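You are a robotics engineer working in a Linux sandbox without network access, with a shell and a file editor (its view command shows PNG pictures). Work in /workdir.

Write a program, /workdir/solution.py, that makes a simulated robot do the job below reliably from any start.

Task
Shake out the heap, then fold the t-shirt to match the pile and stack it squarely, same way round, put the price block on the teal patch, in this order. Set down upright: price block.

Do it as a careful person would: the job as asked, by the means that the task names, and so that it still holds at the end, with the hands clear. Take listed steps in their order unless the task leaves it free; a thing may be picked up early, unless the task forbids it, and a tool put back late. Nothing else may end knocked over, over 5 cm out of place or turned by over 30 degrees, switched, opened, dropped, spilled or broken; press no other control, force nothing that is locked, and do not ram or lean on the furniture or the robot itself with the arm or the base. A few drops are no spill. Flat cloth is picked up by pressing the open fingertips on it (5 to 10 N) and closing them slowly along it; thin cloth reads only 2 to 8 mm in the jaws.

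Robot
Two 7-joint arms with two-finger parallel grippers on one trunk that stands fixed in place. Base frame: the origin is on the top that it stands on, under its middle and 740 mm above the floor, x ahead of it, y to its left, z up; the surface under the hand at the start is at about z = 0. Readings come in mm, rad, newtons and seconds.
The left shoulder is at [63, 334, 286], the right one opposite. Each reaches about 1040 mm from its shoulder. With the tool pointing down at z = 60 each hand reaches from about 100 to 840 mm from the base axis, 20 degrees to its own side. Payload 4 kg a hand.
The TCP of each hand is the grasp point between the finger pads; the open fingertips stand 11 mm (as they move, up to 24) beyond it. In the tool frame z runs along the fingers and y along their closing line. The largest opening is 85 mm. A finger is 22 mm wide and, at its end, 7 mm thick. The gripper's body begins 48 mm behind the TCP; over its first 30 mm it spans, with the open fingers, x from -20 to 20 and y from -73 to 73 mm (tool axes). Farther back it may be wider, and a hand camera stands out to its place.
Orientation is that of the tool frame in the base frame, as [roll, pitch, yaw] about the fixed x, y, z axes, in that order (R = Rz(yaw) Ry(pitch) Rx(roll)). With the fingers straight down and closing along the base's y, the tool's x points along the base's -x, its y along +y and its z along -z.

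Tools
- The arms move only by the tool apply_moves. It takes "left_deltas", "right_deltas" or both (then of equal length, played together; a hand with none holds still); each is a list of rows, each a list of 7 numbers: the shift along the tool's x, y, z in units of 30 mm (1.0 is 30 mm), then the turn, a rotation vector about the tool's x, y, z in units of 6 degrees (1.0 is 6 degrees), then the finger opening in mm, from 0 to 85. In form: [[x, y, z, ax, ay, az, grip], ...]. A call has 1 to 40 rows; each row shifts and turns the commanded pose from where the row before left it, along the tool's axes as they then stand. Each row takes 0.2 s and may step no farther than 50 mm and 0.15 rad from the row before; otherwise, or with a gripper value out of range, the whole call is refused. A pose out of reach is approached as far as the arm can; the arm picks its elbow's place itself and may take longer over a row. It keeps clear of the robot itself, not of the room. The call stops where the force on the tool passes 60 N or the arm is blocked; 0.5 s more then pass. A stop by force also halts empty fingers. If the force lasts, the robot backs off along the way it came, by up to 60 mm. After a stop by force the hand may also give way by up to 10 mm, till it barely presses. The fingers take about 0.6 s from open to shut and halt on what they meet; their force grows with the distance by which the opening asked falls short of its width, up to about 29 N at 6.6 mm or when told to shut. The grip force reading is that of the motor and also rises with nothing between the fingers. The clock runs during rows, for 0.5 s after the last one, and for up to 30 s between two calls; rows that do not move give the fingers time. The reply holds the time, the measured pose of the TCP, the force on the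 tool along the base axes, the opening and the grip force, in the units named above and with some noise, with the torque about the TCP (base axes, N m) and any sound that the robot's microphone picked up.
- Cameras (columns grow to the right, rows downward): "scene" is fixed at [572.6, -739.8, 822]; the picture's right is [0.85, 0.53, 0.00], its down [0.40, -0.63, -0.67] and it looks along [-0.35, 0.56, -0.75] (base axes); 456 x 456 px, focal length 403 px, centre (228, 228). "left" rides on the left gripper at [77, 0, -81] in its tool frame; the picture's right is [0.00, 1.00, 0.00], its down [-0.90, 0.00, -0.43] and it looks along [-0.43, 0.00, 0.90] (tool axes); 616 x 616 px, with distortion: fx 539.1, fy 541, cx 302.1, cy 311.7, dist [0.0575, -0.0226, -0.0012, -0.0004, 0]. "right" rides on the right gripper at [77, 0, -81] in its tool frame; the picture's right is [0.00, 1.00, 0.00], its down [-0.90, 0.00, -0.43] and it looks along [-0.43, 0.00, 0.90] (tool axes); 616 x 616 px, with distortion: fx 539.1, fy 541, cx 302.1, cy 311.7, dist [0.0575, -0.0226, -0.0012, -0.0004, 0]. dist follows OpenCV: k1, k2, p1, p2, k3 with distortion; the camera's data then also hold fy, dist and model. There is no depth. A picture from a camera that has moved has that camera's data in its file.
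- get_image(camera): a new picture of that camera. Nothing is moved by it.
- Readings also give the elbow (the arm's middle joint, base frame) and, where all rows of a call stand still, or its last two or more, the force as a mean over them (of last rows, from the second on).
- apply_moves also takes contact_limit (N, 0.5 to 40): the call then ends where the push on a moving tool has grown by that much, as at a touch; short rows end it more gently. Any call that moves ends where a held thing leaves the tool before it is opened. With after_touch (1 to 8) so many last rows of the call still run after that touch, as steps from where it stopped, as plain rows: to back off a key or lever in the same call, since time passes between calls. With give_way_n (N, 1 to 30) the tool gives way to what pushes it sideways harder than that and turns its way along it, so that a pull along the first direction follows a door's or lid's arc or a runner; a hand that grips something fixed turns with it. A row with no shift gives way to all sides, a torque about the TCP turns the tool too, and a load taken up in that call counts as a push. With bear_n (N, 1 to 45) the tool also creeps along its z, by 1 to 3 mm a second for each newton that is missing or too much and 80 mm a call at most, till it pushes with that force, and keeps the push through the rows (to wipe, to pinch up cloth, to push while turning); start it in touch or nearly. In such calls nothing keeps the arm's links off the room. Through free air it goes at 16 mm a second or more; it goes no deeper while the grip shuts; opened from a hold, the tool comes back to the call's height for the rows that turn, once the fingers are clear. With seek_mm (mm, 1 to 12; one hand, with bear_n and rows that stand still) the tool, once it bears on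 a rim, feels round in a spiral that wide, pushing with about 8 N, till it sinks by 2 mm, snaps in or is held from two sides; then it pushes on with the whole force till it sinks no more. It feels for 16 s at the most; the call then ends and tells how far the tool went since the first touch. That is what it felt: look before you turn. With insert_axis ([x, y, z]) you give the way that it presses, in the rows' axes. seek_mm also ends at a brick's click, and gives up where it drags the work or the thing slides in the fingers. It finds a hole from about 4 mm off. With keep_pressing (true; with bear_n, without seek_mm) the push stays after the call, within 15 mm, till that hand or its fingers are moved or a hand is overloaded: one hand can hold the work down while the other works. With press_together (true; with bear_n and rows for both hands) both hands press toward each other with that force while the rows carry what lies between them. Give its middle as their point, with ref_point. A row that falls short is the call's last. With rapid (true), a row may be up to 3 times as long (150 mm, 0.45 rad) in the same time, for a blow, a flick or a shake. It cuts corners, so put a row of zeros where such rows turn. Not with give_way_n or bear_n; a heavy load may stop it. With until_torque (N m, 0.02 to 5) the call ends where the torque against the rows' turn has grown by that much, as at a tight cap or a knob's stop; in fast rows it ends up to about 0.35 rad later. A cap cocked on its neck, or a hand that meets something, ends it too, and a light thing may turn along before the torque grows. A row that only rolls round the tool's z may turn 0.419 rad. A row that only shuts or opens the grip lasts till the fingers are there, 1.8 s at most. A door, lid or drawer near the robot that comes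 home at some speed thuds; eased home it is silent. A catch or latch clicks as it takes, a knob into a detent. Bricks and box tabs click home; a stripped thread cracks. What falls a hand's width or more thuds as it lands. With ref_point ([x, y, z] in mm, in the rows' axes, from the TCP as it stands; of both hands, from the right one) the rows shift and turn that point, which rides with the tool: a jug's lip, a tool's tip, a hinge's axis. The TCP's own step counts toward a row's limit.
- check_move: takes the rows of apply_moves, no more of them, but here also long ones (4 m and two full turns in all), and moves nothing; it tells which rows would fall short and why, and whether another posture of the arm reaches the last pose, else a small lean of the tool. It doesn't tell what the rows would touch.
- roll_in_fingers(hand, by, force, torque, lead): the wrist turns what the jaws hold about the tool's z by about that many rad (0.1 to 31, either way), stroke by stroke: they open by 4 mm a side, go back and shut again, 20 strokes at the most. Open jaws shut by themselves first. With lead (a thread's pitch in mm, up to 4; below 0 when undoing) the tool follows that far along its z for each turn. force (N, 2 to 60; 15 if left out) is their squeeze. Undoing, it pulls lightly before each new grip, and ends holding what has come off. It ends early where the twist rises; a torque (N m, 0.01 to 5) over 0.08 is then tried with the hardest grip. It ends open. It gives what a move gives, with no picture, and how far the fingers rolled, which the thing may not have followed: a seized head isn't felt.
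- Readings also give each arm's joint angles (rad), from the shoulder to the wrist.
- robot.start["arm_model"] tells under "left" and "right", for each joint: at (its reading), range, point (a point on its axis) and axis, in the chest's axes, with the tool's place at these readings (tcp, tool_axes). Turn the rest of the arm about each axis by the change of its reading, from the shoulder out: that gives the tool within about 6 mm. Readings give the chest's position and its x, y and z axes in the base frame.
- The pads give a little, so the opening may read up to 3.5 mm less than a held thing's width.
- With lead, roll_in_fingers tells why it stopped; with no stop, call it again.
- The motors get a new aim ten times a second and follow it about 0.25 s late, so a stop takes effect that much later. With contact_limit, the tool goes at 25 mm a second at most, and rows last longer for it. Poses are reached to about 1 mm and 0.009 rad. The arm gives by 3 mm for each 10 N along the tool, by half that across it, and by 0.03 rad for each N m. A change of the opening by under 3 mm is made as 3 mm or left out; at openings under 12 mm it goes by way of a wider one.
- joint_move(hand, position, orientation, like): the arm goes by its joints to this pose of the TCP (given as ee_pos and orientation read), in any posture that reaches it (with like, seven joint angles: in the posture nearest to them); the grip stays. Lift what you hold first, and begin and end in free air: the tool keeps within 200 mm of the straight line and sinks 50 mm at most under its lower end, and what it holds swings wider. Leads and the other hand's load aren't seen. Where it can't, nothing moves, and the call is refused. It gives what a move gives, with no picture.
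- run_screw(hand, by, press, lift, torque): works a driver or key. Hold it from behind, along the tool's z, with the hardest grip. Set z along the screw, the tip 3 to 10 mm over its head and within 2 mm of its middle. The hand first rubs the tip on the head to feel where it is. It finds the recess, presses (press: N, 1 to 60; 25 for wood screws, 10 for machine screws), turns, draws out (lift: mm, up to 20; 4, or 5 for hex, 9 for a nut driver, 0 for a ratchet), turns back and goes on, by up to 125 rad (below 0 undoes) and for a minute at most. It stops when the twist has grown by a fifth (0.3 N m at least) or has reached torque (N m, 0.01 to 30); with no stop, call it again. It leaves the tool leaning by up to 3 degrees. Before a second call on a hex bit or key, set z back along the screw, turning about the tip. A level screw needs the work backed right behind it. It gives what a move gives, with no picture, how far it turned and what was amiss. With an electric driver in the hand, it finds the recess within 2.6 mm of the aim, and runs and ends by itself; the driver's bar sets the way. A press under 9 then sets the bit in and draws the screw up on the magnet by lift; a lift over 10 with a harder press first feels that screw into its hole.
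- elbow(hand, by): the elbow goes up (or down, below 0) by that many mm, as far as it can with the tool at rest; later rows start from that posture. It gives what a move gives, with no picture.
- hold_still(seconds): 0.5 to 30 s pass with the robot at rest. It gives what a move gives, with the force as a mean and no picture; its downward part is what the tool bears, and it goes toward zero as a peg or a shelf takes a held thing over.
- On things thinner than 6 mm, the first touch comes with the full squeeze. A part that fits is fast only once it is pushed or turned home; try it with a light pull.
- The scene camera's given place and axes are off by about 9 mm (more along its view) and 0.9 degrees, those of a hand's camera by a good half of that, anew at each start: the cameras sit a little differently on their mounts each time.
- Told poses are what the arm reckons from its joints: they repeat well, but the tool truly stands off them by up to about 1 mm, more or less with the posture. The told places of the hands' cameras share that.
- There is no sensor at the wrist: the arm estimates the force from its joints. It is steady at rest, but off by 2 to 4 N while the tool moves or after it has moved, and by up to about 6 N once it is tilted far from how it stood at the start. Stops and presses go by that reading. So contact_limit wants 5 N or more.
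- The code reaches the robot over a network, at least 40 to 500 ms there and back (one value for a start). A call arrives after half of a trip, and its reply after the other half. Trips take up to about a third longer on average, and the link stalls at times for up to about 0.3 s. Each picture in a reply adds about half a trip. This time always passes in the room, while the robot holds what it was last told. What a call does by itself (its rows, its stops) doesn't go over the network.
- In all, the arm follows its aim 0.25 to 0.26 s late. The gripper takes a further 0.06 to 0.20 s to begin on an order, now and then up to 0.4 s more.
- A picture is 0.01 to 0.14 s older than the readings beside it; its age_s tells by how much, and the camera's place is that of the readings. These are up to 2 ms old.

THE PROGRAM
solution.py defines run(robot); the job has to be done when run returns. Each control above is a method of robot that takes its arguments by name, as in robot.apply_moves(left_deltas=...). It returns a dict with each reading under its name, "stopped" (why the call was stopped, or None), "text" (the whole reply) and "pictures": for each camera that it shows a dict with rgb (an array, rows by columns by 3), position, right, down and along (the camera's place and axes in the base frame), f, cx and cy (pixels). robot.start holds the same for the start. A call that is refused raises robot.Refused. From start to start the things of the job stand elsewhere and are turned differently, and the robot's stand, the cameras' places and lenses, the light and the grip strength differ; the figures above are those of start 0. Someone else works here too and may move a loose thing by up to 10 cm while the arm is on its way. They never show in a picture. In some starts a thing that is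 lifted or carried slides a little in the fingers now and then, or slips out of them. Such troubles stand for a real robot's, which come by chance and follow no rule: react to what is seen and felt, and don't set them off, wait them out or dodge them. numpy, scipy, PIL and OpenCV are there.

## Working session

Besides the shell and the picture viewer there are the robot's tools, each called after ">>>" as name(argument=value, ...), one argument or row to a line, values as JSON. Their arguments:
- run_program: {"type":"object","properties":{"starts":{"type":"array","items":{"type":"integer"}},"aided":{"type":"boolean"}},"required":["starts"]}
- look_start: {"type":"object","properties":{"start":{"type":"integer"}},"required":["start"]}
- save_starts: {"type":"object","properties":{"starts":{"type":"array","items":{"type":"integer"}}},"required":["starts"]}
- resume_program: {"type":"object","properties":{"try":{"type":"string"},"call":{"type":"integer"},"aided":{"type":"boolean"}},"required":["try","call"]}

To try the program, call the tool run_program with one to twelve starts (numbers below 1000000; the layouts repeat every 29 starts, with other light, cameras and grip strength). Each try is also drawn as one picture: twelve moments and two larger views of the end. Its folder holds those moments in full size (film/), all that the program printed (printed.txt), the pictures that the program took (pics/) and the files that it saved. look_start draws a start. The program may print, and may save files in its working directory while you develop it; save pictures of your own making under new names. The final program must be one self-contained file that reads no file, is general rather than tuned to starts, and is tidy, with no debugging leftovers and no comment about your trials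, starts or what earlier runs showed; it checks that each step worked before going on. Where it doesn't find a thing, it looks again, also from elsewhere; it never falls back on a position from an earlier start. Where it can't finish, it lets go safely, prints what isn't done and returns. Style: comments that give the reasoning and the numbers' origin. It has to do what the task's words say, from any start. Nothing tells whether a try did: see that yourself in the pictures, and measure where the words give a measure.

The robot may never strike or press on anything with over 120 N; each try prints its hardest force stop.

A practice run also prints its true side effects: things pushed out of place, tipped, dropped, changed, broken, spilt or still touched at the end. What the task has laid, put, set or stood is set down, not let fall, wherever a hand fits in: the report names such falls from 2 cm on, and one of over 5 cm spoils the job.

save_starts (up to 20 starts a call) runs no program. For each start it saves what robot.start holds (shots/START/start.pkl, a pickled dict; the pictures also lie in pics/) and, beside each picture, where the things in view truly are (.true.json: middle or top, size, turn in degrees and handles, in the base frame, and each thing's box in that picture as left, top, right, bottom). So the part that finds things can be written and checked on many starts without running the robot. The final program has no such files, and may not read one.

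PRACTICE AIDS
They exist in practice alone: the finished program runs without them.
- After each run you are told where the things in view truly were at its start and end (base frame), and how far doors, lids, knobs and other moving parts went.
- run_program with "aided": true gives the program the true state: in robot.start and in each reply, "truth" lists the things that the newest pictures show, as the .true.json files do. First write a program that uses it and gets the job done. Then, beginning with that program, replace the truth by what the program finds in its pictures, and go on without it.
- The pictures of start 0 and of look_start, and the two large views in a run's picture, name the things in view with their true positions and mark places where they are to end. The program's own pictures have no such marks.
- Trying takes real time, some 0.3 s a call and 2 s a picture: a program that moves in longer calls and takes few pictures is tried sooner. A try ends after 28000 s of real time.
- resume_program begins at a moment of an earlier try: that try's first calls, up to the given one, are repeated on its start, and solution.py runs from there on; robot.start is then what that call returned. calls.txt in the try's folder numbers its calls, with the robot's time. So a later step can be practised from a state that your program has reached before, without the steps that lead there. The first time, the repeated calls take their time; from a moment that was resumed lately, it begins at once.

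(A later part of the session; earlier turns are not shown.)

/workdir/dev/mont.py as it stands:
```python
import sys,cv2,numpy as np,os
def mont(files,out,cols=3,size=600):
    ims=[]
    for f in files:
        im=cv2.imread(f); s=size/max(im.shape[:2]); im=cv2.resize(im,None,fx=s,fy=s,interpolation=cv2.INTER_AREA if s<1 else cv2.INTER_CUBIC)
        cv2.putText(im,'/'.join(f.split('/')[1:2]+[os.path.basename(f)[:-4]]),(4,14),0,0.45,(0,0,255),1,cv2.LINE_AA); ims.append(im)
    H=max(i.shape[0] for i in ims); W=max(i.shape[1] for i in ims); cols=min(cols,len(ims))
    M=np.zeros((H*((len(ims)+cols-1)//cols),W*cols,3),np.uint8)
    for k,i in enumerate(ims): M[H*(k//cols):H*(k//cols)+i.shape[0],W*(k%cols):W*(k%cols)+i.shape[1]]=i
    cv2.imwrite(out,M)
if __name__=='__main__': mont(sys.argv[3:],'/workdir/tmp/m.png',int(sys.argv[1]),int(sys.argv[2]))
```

View /workdir/tmp/m.png

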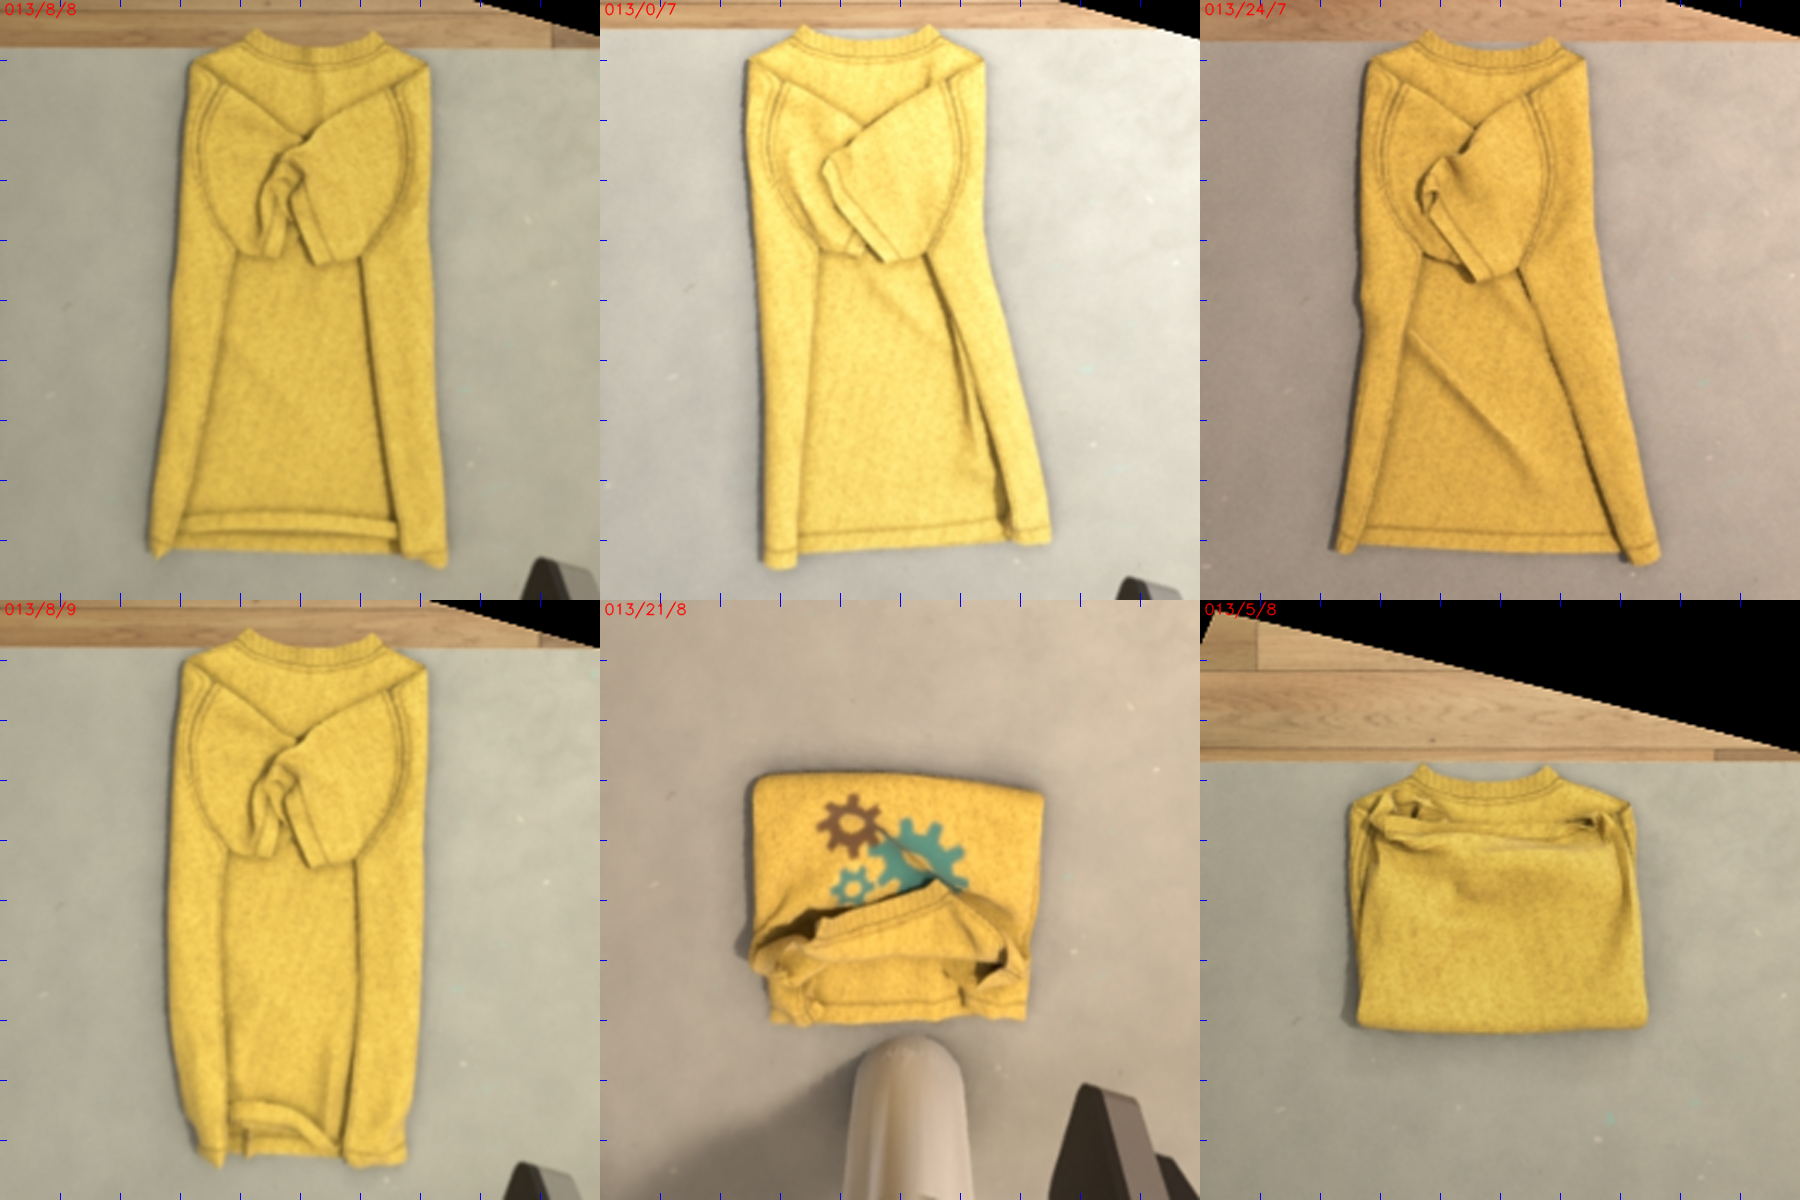

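```bash
cd /workdir; python3 dev/mont.py 4 456 runs/013_start{0,5,11,21}/s*hanging.png runs/013_start{0,5,11,21}/s*end.png; for s in 2 3 8 7 12 24 1 4; do echo $s; grep -v '^  ' runs/013_start$s/log.txt | grep '^#' | tail -n 2 | cut -c1-250; done; grep -h -B1 'TROUBLE' runs/013_start{24,12,1,4}/log.txt | cut -c1-330
```

```text
2
#105 [2483s t=329.1] call<pinch 5   L[582, -270, 29, 100, 4, -20] f[0, 0, 0] w=36.3 e401 R[588, -437, 28, 92, 0, 0] f[-1, 0, 2] w=35.6 e558
#106 [2589s t=336.9] call<pinch 5 {'bear_n': 7.0}  L[583, -275, 28, 100, 4, -20] f[-2, 0, 7] w=0.0 e396 R[588, -437, 28, 92, 0, 0] f[-2, 1, 7] w=5.0 e557
3
#114 [2416s t=322.6] call<pinch 5   L[582, -280, 30, 92, 1, -24] f[-1, 2, 0] w=36.3 e395 R[603, -465, 28, 92, 0, 0] f[-1, -2, 2] w=35.6 e549
#115 [2504s t=329.9] call<pinch 5 {'bear_n': 7.0}  L[582, -285, 30, 92, 1, -24] f[-5, 4, 6] w=3.5 e389 R[603, -466, 27, 91, 0, 0] f[-3, -3, 7] w=0.0 e549
8
#112 [2420s t=307.1] call<pinch 5   L[607, -297, 30, 100, 5, -28] f[0, -2, 1] w=36.4 e383 R[608, -464, 28, 92, 0, 0] f[0, 0, 2] w=35.6 e548
#113 [2522s t=315.2] call<pinch 5 {'bear_n': 7.0}  L[608, -303, 30, 100, 5, -28] f[-1, -1, 8] w=4.4 e380 R[608, -465, 28, 92, 0, 0] f[-3, 2, 8] w=0.0 e546
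7
#95 [1916s t=268.0] call<travel 18   L[166, -209, 123, 92, 0, 0] f[0, -1, 0] w=85.1 e594 R[168, -345, 136, 110, -12, 37] f[1, 3, -2] w=85.1 e674 right hand out of reach, approached as far as the arm can: row 18 (row 18: the arm would meet the robot's
#96 [1920s t=270.0] call<pinch 5   L[164, -210, 124, 92, 0, 0] f[0, 0, 0] w=36.3 e594 R[168, -345, 136, 110, -12, 37] f[1, 3, -2] w=36.3 e674 right hand out of reach, approached as far as the arm can: row 1 (row 1: the arm would meet the robot's body
12
#101 [2187s t=293.9] call<pinch 5 {'bear_n': 7.0}  R[187, -580, 27, 180, 0, 0] f[1, 0, 7] w=3.9 e644
#102 [2219s t=297.1] call<release 16   R[158, -494, 31, 180, 0, 9] f[1, 0, 2] w=14.4 e644 right hand out of reach, approached as far as the arm can: row 11 (row 11: joint 4 at its end (1 is at the shoulder); short by 5.0 mm and 0.0 rad)
24
#99 [2167s t=312.4] call<pinch 5 {'bear_n': 7.0}  L[583, -48, 28, 260, 0, 0] f[0, 1, 7] w=3.2 e482 R[597, -187, 27, 92, 0, 0] f[-3, 0, 7] w=1.2 e549
#100 [2242s t=318.7] call<release 30   L[161, -74, 35, 260, -6, -6] f[0, -1, 1] w=14.5 e621 R[182, -213, 32, 92, -12, -6] f[0, -1, 0] w=13.9 e646 right hand out of reach, approached as far as the arm can: row 25 (row 25: joint 4 at its end (1 is at t
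1
#113 [2537s t=355.2] call<pinch 5 {'bear_n': 7.0}  L[505, -326, 29, 92, 1, -25] f[-2, -2, 8] w=3.6 e426 R[476, -455, 26, 92, 0, 0] f[0, 2, 6] w=3.6 e605
#114 [2622s t=361.5] call<release 34   L[177, -335, 35, 80, -6, -6] f[5, -3, 5] w=14.0 e479 R[107, -470, 36, 80, -6, 18] f[2, 1, 1] w=13.7 e642 left hand out of reach, approached as far as the arm can: row 25 (row 25: the arm would meet the robot's b
4
#129 [2925s t=386.6] call<pinch 5   L[547, -279, 29, 92, 1, -20] f[0, -1, 0] w=36.4 e413 R[537, -413, 29, 92, 0, 4] f[0, -2, 2] w=35.6 e585
#130 [3013s t=395.1] call<pinch 5 {'bear_n': 7.0}  L[548, -284, 28, 92, 1, -21] f[-1, 0, 8] w=4.0 e413 R[538, -413, 28, 92, 0, 4] f[-1, -3, 8] w=2.8 e585
#65 [1268s t=188.6] call<release 37   L[182, -3, 29, 89, 0, 0] f[0, 0, 1] w=14.5 e630 R[196, -285, 31, 89, -18, -6] f[0, 1, 0] w=13.6 e635 right hand out of reach, approached as far as the arm can: row 32 (row 32: joint 4 at its end (1 is at the shoulder); short by 5.0 mm and 0.0 rad)
   == TROUBLE the right hand fell short
--
#77 [1541s t=209.5] call<release 39   L[168, -320, 31, 92, -12, 0] f[2, -2, 0] w=13.5 e456 R[150, -599, 30, 92, 0, 0] f[0, 1, -2] w=13.5 e646 left hand out of reach, approached as far as the arm can: row 32 (row 32: the arm would meet the robot's body; short by 12.0 mm and 0.0 rad)
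   == TROUBLE the left hand fell short
--
#75 [1634s t=228.1] call<release 36   L[145, -269, 30, 60, -18, 0] f[2, 0, 1] w=13.7 e496 R[133, -548, 31, 92, 0, 6] f[1, 0, 0] w=14.0 e648 left hand out of reach, approached as far as the arm can: row 30 (row 30: the arm would meet the robot's body; short by 3.0 mm and 0.0 rad)
   == TROUBLE the left hand fell short
--
       [[491, -493, 435], [496, -236, 444], [464, -181, 132], [453, -477, 95]] neck [500, -308, 38] open 0.13 top 448.0
   == TROUBLE the arms would meet
```

View /workdir/tmp/m.png

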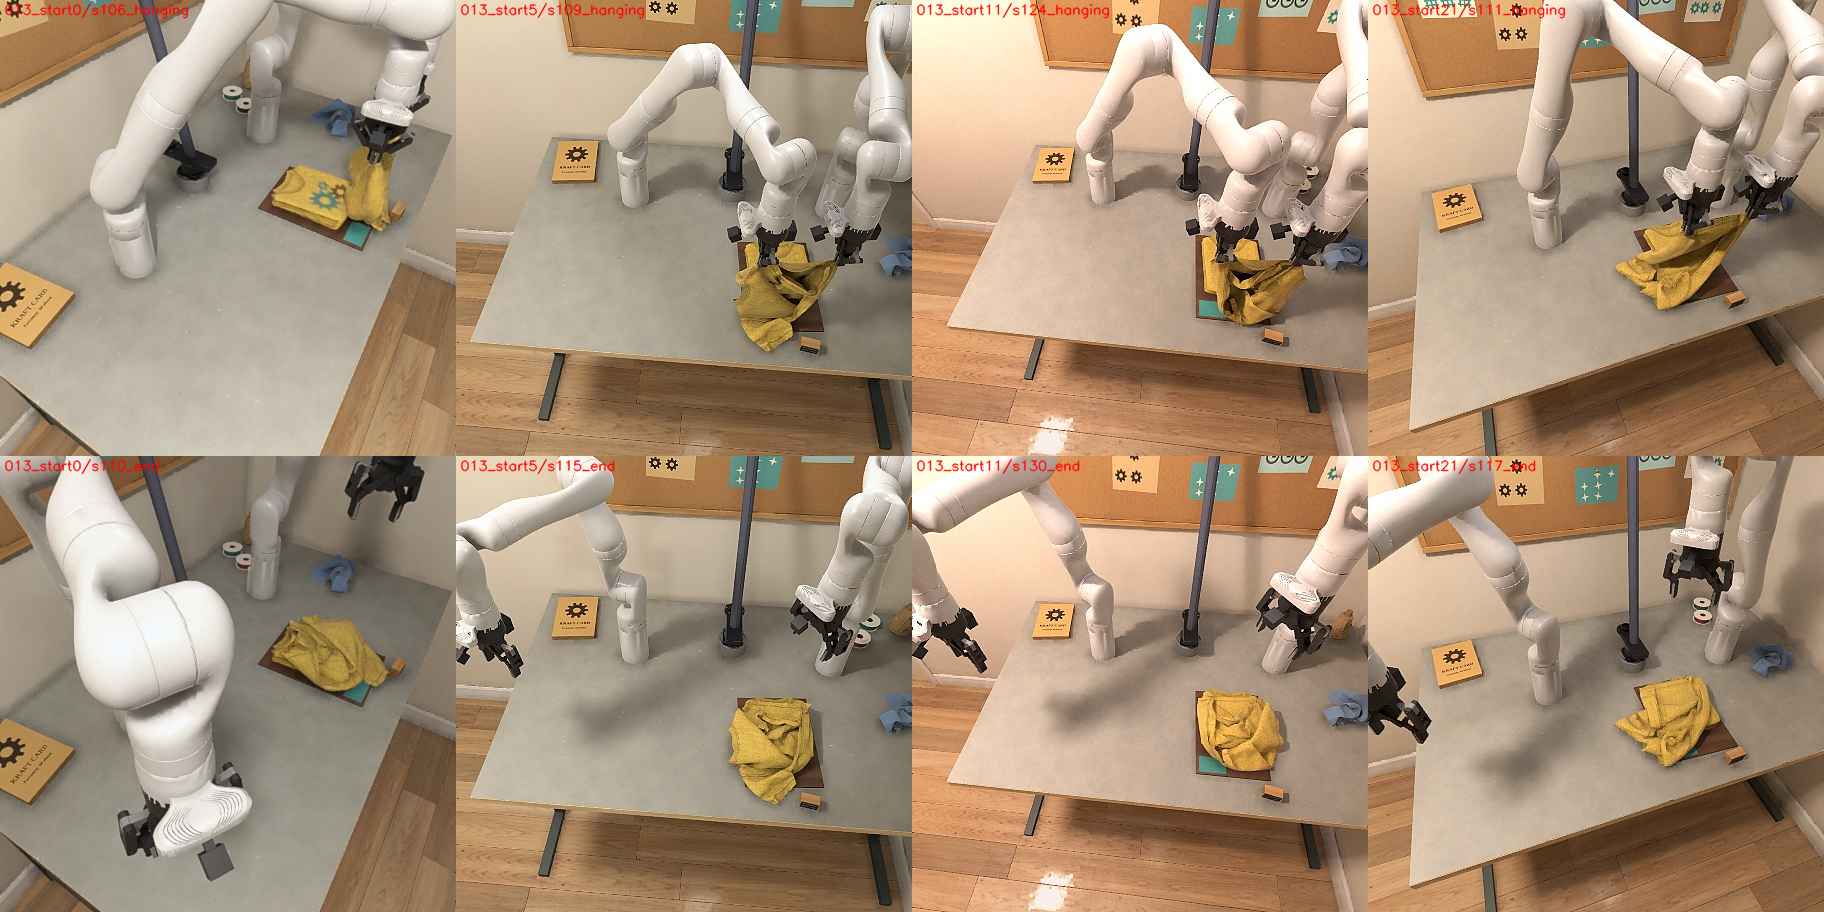

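```bash
cd /workdir; grep '^#' runs/013_start0/log.txt | sed -n '34,82p' | cut -c1-190; grep -h 'out of reach' runs/013_start*/log.txt | sed 's/.*\(left\|right\) hand out of reach/\1/' | cut -c1-170 | sort | uniq -c; grep -h 'spot' runs/013_start*/log.txt
```

```text
#34 [ 129s t=78.2] call<travel 9   L[430, 347, 330, 152, -6, 0] f[2, 0, -1] w=85.1 e694 R[385, -95, 505, 165, 12, -6] f[2, -2, 2] w=85.1 e698
#35 [ 132s t=None] call<snap get_image {'camera': 'right'} 
#36 [ 136s t=81.7] call<travel 7   L[429, 347, 330, 152, -6, 0] f[1, -1, -1] w=85.1 e696 R[455, -406, 537, 165, 6, -6] f[1, -1, 0] w=85.1 e698
#37 [ 138s t=None] call<snap get_image {'camera': 'right'} 
#38 [ 144s t=85.7] call<travel 5   L[430, 347, 330, 152, -6, 0] f[1, -2, 0] w=85.1 e696 R[345, -603, 506, 165, 6, 3] f[0, -1, 0] w=85.1 e696
#39 [ 146s t=None] call<snap get_image {'camera': 'right'} 
#40 [ 149s t=89.2] call<travel 3   L[430, 347, 330, 153, -6, 0] f[2, 0, 1] w=85.1 e696 R[359, -504, 449, 165, -3, 9] f[0, -1, 2] w=85.1 e699
#41 [ 152s t=None] call<snap get_image {'camera': 'right'} 
#42 [ 155s t=91.6] call<travel 3   L[430, 347, 330, 153, -6, 0] f[2, 0, 1] w=85.1 e696 R[300, -616, 382, 165, 6, 9] f[-1, -1, 0] w=85.1 e698
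#43 [ 158s t=None] call<snap get_image {'camera': 'right'} 
#44 [ 165s t=96.5] call<travel 13   L[430, 347, 330, 152, -6, 0] f[1, 0, 2] w=85.1 e695 R[250, -456, 126, 92, 0, 8] f[0, -2, 0] w=85.1 e696
#45 [ 173s t=98.4] call<pinch 5   R[248, -456, 28, 92, -1, 8] f[0, -1, 3] w=36.5 e645
#46 [ 282s t=106.1] call<pinch 5 {'bear_n': 7.0}  R[248, -455, 27, 92, -1, 8] f[0, -2, 7] w=3.5 e645
#47 [ 348s t=110.1] call<hang_from 14   R[420, -605, 544, 92, 12, -3] f[0, -1, 0] w=3.2 e685
#48 [ 386s t=112.6] call<shake 6 {'rapid': True}  R[419, -605, 544, 92, 12, -3] f[0, -1, 0] w=3.2 e686
#49 [ 478s t=119.8] call<release 25   R[387, -42, 130, 92, 0, 0] f[1, -1, 2] w=36.5 e650
#50 [ 483s t=123.1] call<travel 11   L[430, 346, 331, 153, -6, 0] f[1, 0, 1] w=85.1 e696 R[447, -232, 538, 165, 9, -6] f[0, -1, 0] w=85.1 e698
#51 [ 485s t=None] call<snap get_image {'camera': 'right'} 
#52 [ 493s t=130.0] call<travel 21   L[384, -53, 126, 92, 0, 0] f[1, 0, 0] w=85.1 e623 R[344, -507, 126, 76, 0, 0] f[-1, -1, 0] w=85.1 e674
#53 [ 509s t=132.7] call<pinch 5   L[382, -54, 28, 92, 0, 0] f[1, 0, 0] w=36.5 e579 R[340, -508, 28, 76, 0, 0] f[-1, -1, 1] w=36.5 e629
#54 [ 558s t=136.9] call<pinch 5 {'bear_n': 7.0}  L[384, -55, 24, 92, 0, 0] f[2, 0, 7] w=3.8 e576 R[340, -507, 24, 76, 0, 0] f[-2, 0, 8] w=3.8 e626
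#55 [ 615s t=140.4] call<spread 12   L[522, -39, 455, 97, 11, -6] f[0, 0, -1] w=3.8 e634 R[521, -486, 458, 81, 6, 0] f[0, 0, 0] w=3.8 e670
#56 [ 671s t=143.8] call<shake 6 {'rapid': True}  L[521, -39, 455, 97, 11, -6] f[0, 0, 0] w=3.8 e636 R[520, -486, 458, 81, 6, 0] f[-1, -2, 1] w=3.8 e670
#57 [ 792s t=153.0] call<release 34   L[218, -42, 131, 98, 0, 0] f[1, 0, 0] w=35.8 e664 R[220, -489, 131, 82, -6, 6] f[1, -1, 2] w=35.8 e691
#58 [ 801s t=158.7] call<travel 22   L[431, 347, 329, 153, -6, 0] f[0, 0, 1] w=85.1 e694 R[443, -206, 536, 165, 12, -9] f[0, -3, 0] w=85.1 e698
#59 [ 803s t=None] call<snap get_image {'camera': 'right'} 
#60 [ 811s t=164.5] call<travel 14   L[522, -133, 126, 92, 0, 0] f[0, 0, 0] w=85.1 e517 R[520, -413, 125, 92, 0, 0] f[0, -1, 1] w=85.1 e630
#61 [ 823s t=167.2] call<pinch 5   L[522, -134, 28, 92, 0, 0] f[1, 0, 1] w=36.5 e479 R[520, -415, 28, 92, 0, 0] f[-1, -1, 3] w=36.5 e584
#62 [ 943s t=175.3] call<pinch 5 {'bear_n': 7.0}  L[523, -135, 26, 92, 1, 0] f[1, -1, 7] w=3.8 e479 R[520, -415, 27, 92, 0, 0] f[-2, -1, 7] w=3.5 e584
#63 [ 992s t=178.7] call<spread 12   L[521, -117, 454, 93, 12, -17] f[1, 0, -1] w=3.5 e631 R[524, -402, 456, 92, 0, -1] f[1, 1, 0] w=3.2 e666
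#64 [1059s t=182.5] call<shake 6 {'rapid': True}  L[521, -117, 456, 93, 12, -18] f[1, -1, -1] w=3.5 e631 R[525, -403, 456, 93, 0, 0] f[-1, -1, 1] w=3.2 e664
#65 [1066s t=None] call<scene get_image {'camera': 'scene'} 
#66 [1187s t=193.4] call<release 37   L[182, -125, 132, 93, 0, 0] f[1, -1, 0] w=35.5 e640 R[190, -406, 134, 93, -18, 6] f[0, -1, 1] w=36.5 e696
#67 [1195s t=198.9] call<travel 20   L[430, 346, 331, 152, -6, 0] f[1, 0, 1] w=85.1 e691 R[443, -204, 534, 165, 12, -9] f[0, -2, 0] w=85.1 e695
#68 [1197s t=None] call<snap get_image {'camera': 'right'} 
#69 [1203s t=203.6] call<travel 13   L[429, 346, 330, 153, -6, 0] f[1, 0, 1] w=85.1 e693 R[473, -171, 131, 92, 0, 0] f[0, 0, 1] w=85.1 e643
#70 [1229s t=207.6] call<brush_out 15   R[470, 5, 124, 92, 0, 0] f[0, -2, 0] w=35.5 e600
#71 [1234s t=210.4] call<travel 8   L[430, 347, 330, 152, -6, 0] f[1, -1, 0] w=85.1 e691 R[475, -340, 130, 92, 0, 0] f[0, 0, 1] w=85.1 e653
#72 [1257s t=215.1] call<brush_out 15   R[479, -513, 125, 92, 0, 0] f[1, -1, 1] w=36.5 e633
#73 [1265s t=220.1] call<travel 16   L[430, 347, 330, 153, -6, 0] f[0, -1, 0] w=85.1 e692 R[432, -189, 534, 165, 12, -9] f[0, -1, 0] w=84.8 e693
#74 [1267s t=None] call<snap get_image {'camera': 'right'} 
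#75 [1273s t=224.2] call<travel 10   L[430, 347, 330, 153, -6, 0] f[-1, -1, 0] w=85.1 e692 R[500, -12, 124, 180, 0, 0] f[0, -1, 1] w=84.8 e556
#76 [1276s t=226.5] call<raise_elbows elbow {'hand': 'right', 'by': 45.640344516213474}  L[430, 347, 330, 153, -6, 0] f[-1, -1, 0] w=85.1 e692 R[500, -13, 125, 180, 0, 0] f[0, -1, -1] w=84.8
#77 [1280s t=228.4] call<pinch 5   R[502, -12, 28, 180, 0, 0] f[0, -1, 1] w=36.5 e553
#78 [1313s t=231.5] call<pinch 5 {'bear_n': 7.0}  R[502, -14, 26, 180, 0, 0] f[0, -3, 8] w=2.6 e553
#79 [1390s t=237.8] call<release 24   R[508, -310, 130, 180, 0, 0] f[0, -1, 0] w=36.5 e643
#80 [1393s t=240.4] call<travel 4   L[429, 347, 330, 152, -6, 0] f[1, 0, 0] w=85.1 e693 R[507, -494, 124, 180, 0, 0] f[0, -1, 0] w=85.1 e631
#81 [1405s t=243.1] call<pinch 5   R[506, -497, 28, 180, 0, 0] f[0, -1, 2] w=36.5 e585
#82 [1506s t=250.6] call<pinch 5 {'bear_n': 7.0}  R[507, -496, 26, 180, 0, 0] f[0, 0, 7] w=3.5 e584
      1 left, approached as far as the arm can: row 25 (row 25: the arm would meet the robot's body; short by 6.0 mm and 0.0 rad)
      1 left, approached as far as the arm can: row 30 (row 30: the arm would meet the robot's body; short by 3.0 mm and 0.0 rad)
      1 left, approached as far as the arm can: row 32 (row 32: the arm would meet the robot's body; short by 12.0 mm and 0.0 rad)
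      1 right, approached as far as the arm can: row 1 (row 1: the arm would meet the robot's body; short by 13.0 mm and 0.035 rad)
      1 right, approached as far as the arm can: row 11 (row 11: joint 4 at its end (1 is at the shoulder); short by 5.0 mm and 0.0 rad)
      1 right, approached as far as the arm can: row 18 (row 18: the arm would meet the robot's body; short by 13.0 mm and 0.035 rad)
      1 right, approached as far as the arm can: row 25 (row 25: joint 4 at its end (1 is at the shoulder); short by 4.0 mm and 0.0 rad)
      1 right, approached as far as the arm can: row 32 (row 32: joint 4 at its end (1 is at the shoulder); short by 5.0 mm and 0.0 rad)
   == pile [348, 120] 2.6 [217, 179] spot [196, -264] edge 624.0
   == pile [243, -25] -0.0 [218, 178] spot [136, -408] edge 522.0
   == pile [345, 140] 1.5 [216, 180] spot [196, -240] edge 624.0
   == pile [345, -60] -6.1 [217, 178] spot [152, -460] edge 586.0
   == pile [345, -28] -1.2 [215, 178] spot [192, -416] edge 624.0
   == pile [252, 61] -0.0 [216, 178] spot [136, -324] edge 524.0
   == pile [349, 245] -2.1 [215, 180] spot [184, -144] edge 616.0
   == pile [344, -13] 3.8 [216, 180] spot [196, -396] edge 622.0
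   == pile [349, 35] -4.1 [216, 178] spot [172, -360] edge 606.0
   == pile [344, 138] 5.8 [216, 181] spot [196, -248] edge 624.0
   == pile [341, 122] -3.8 [217, 180] spot [160, -272] edge 594.0
   == pile [353, 2] 2.4 [215, 178] spot [200, -380] edge 626.0
```

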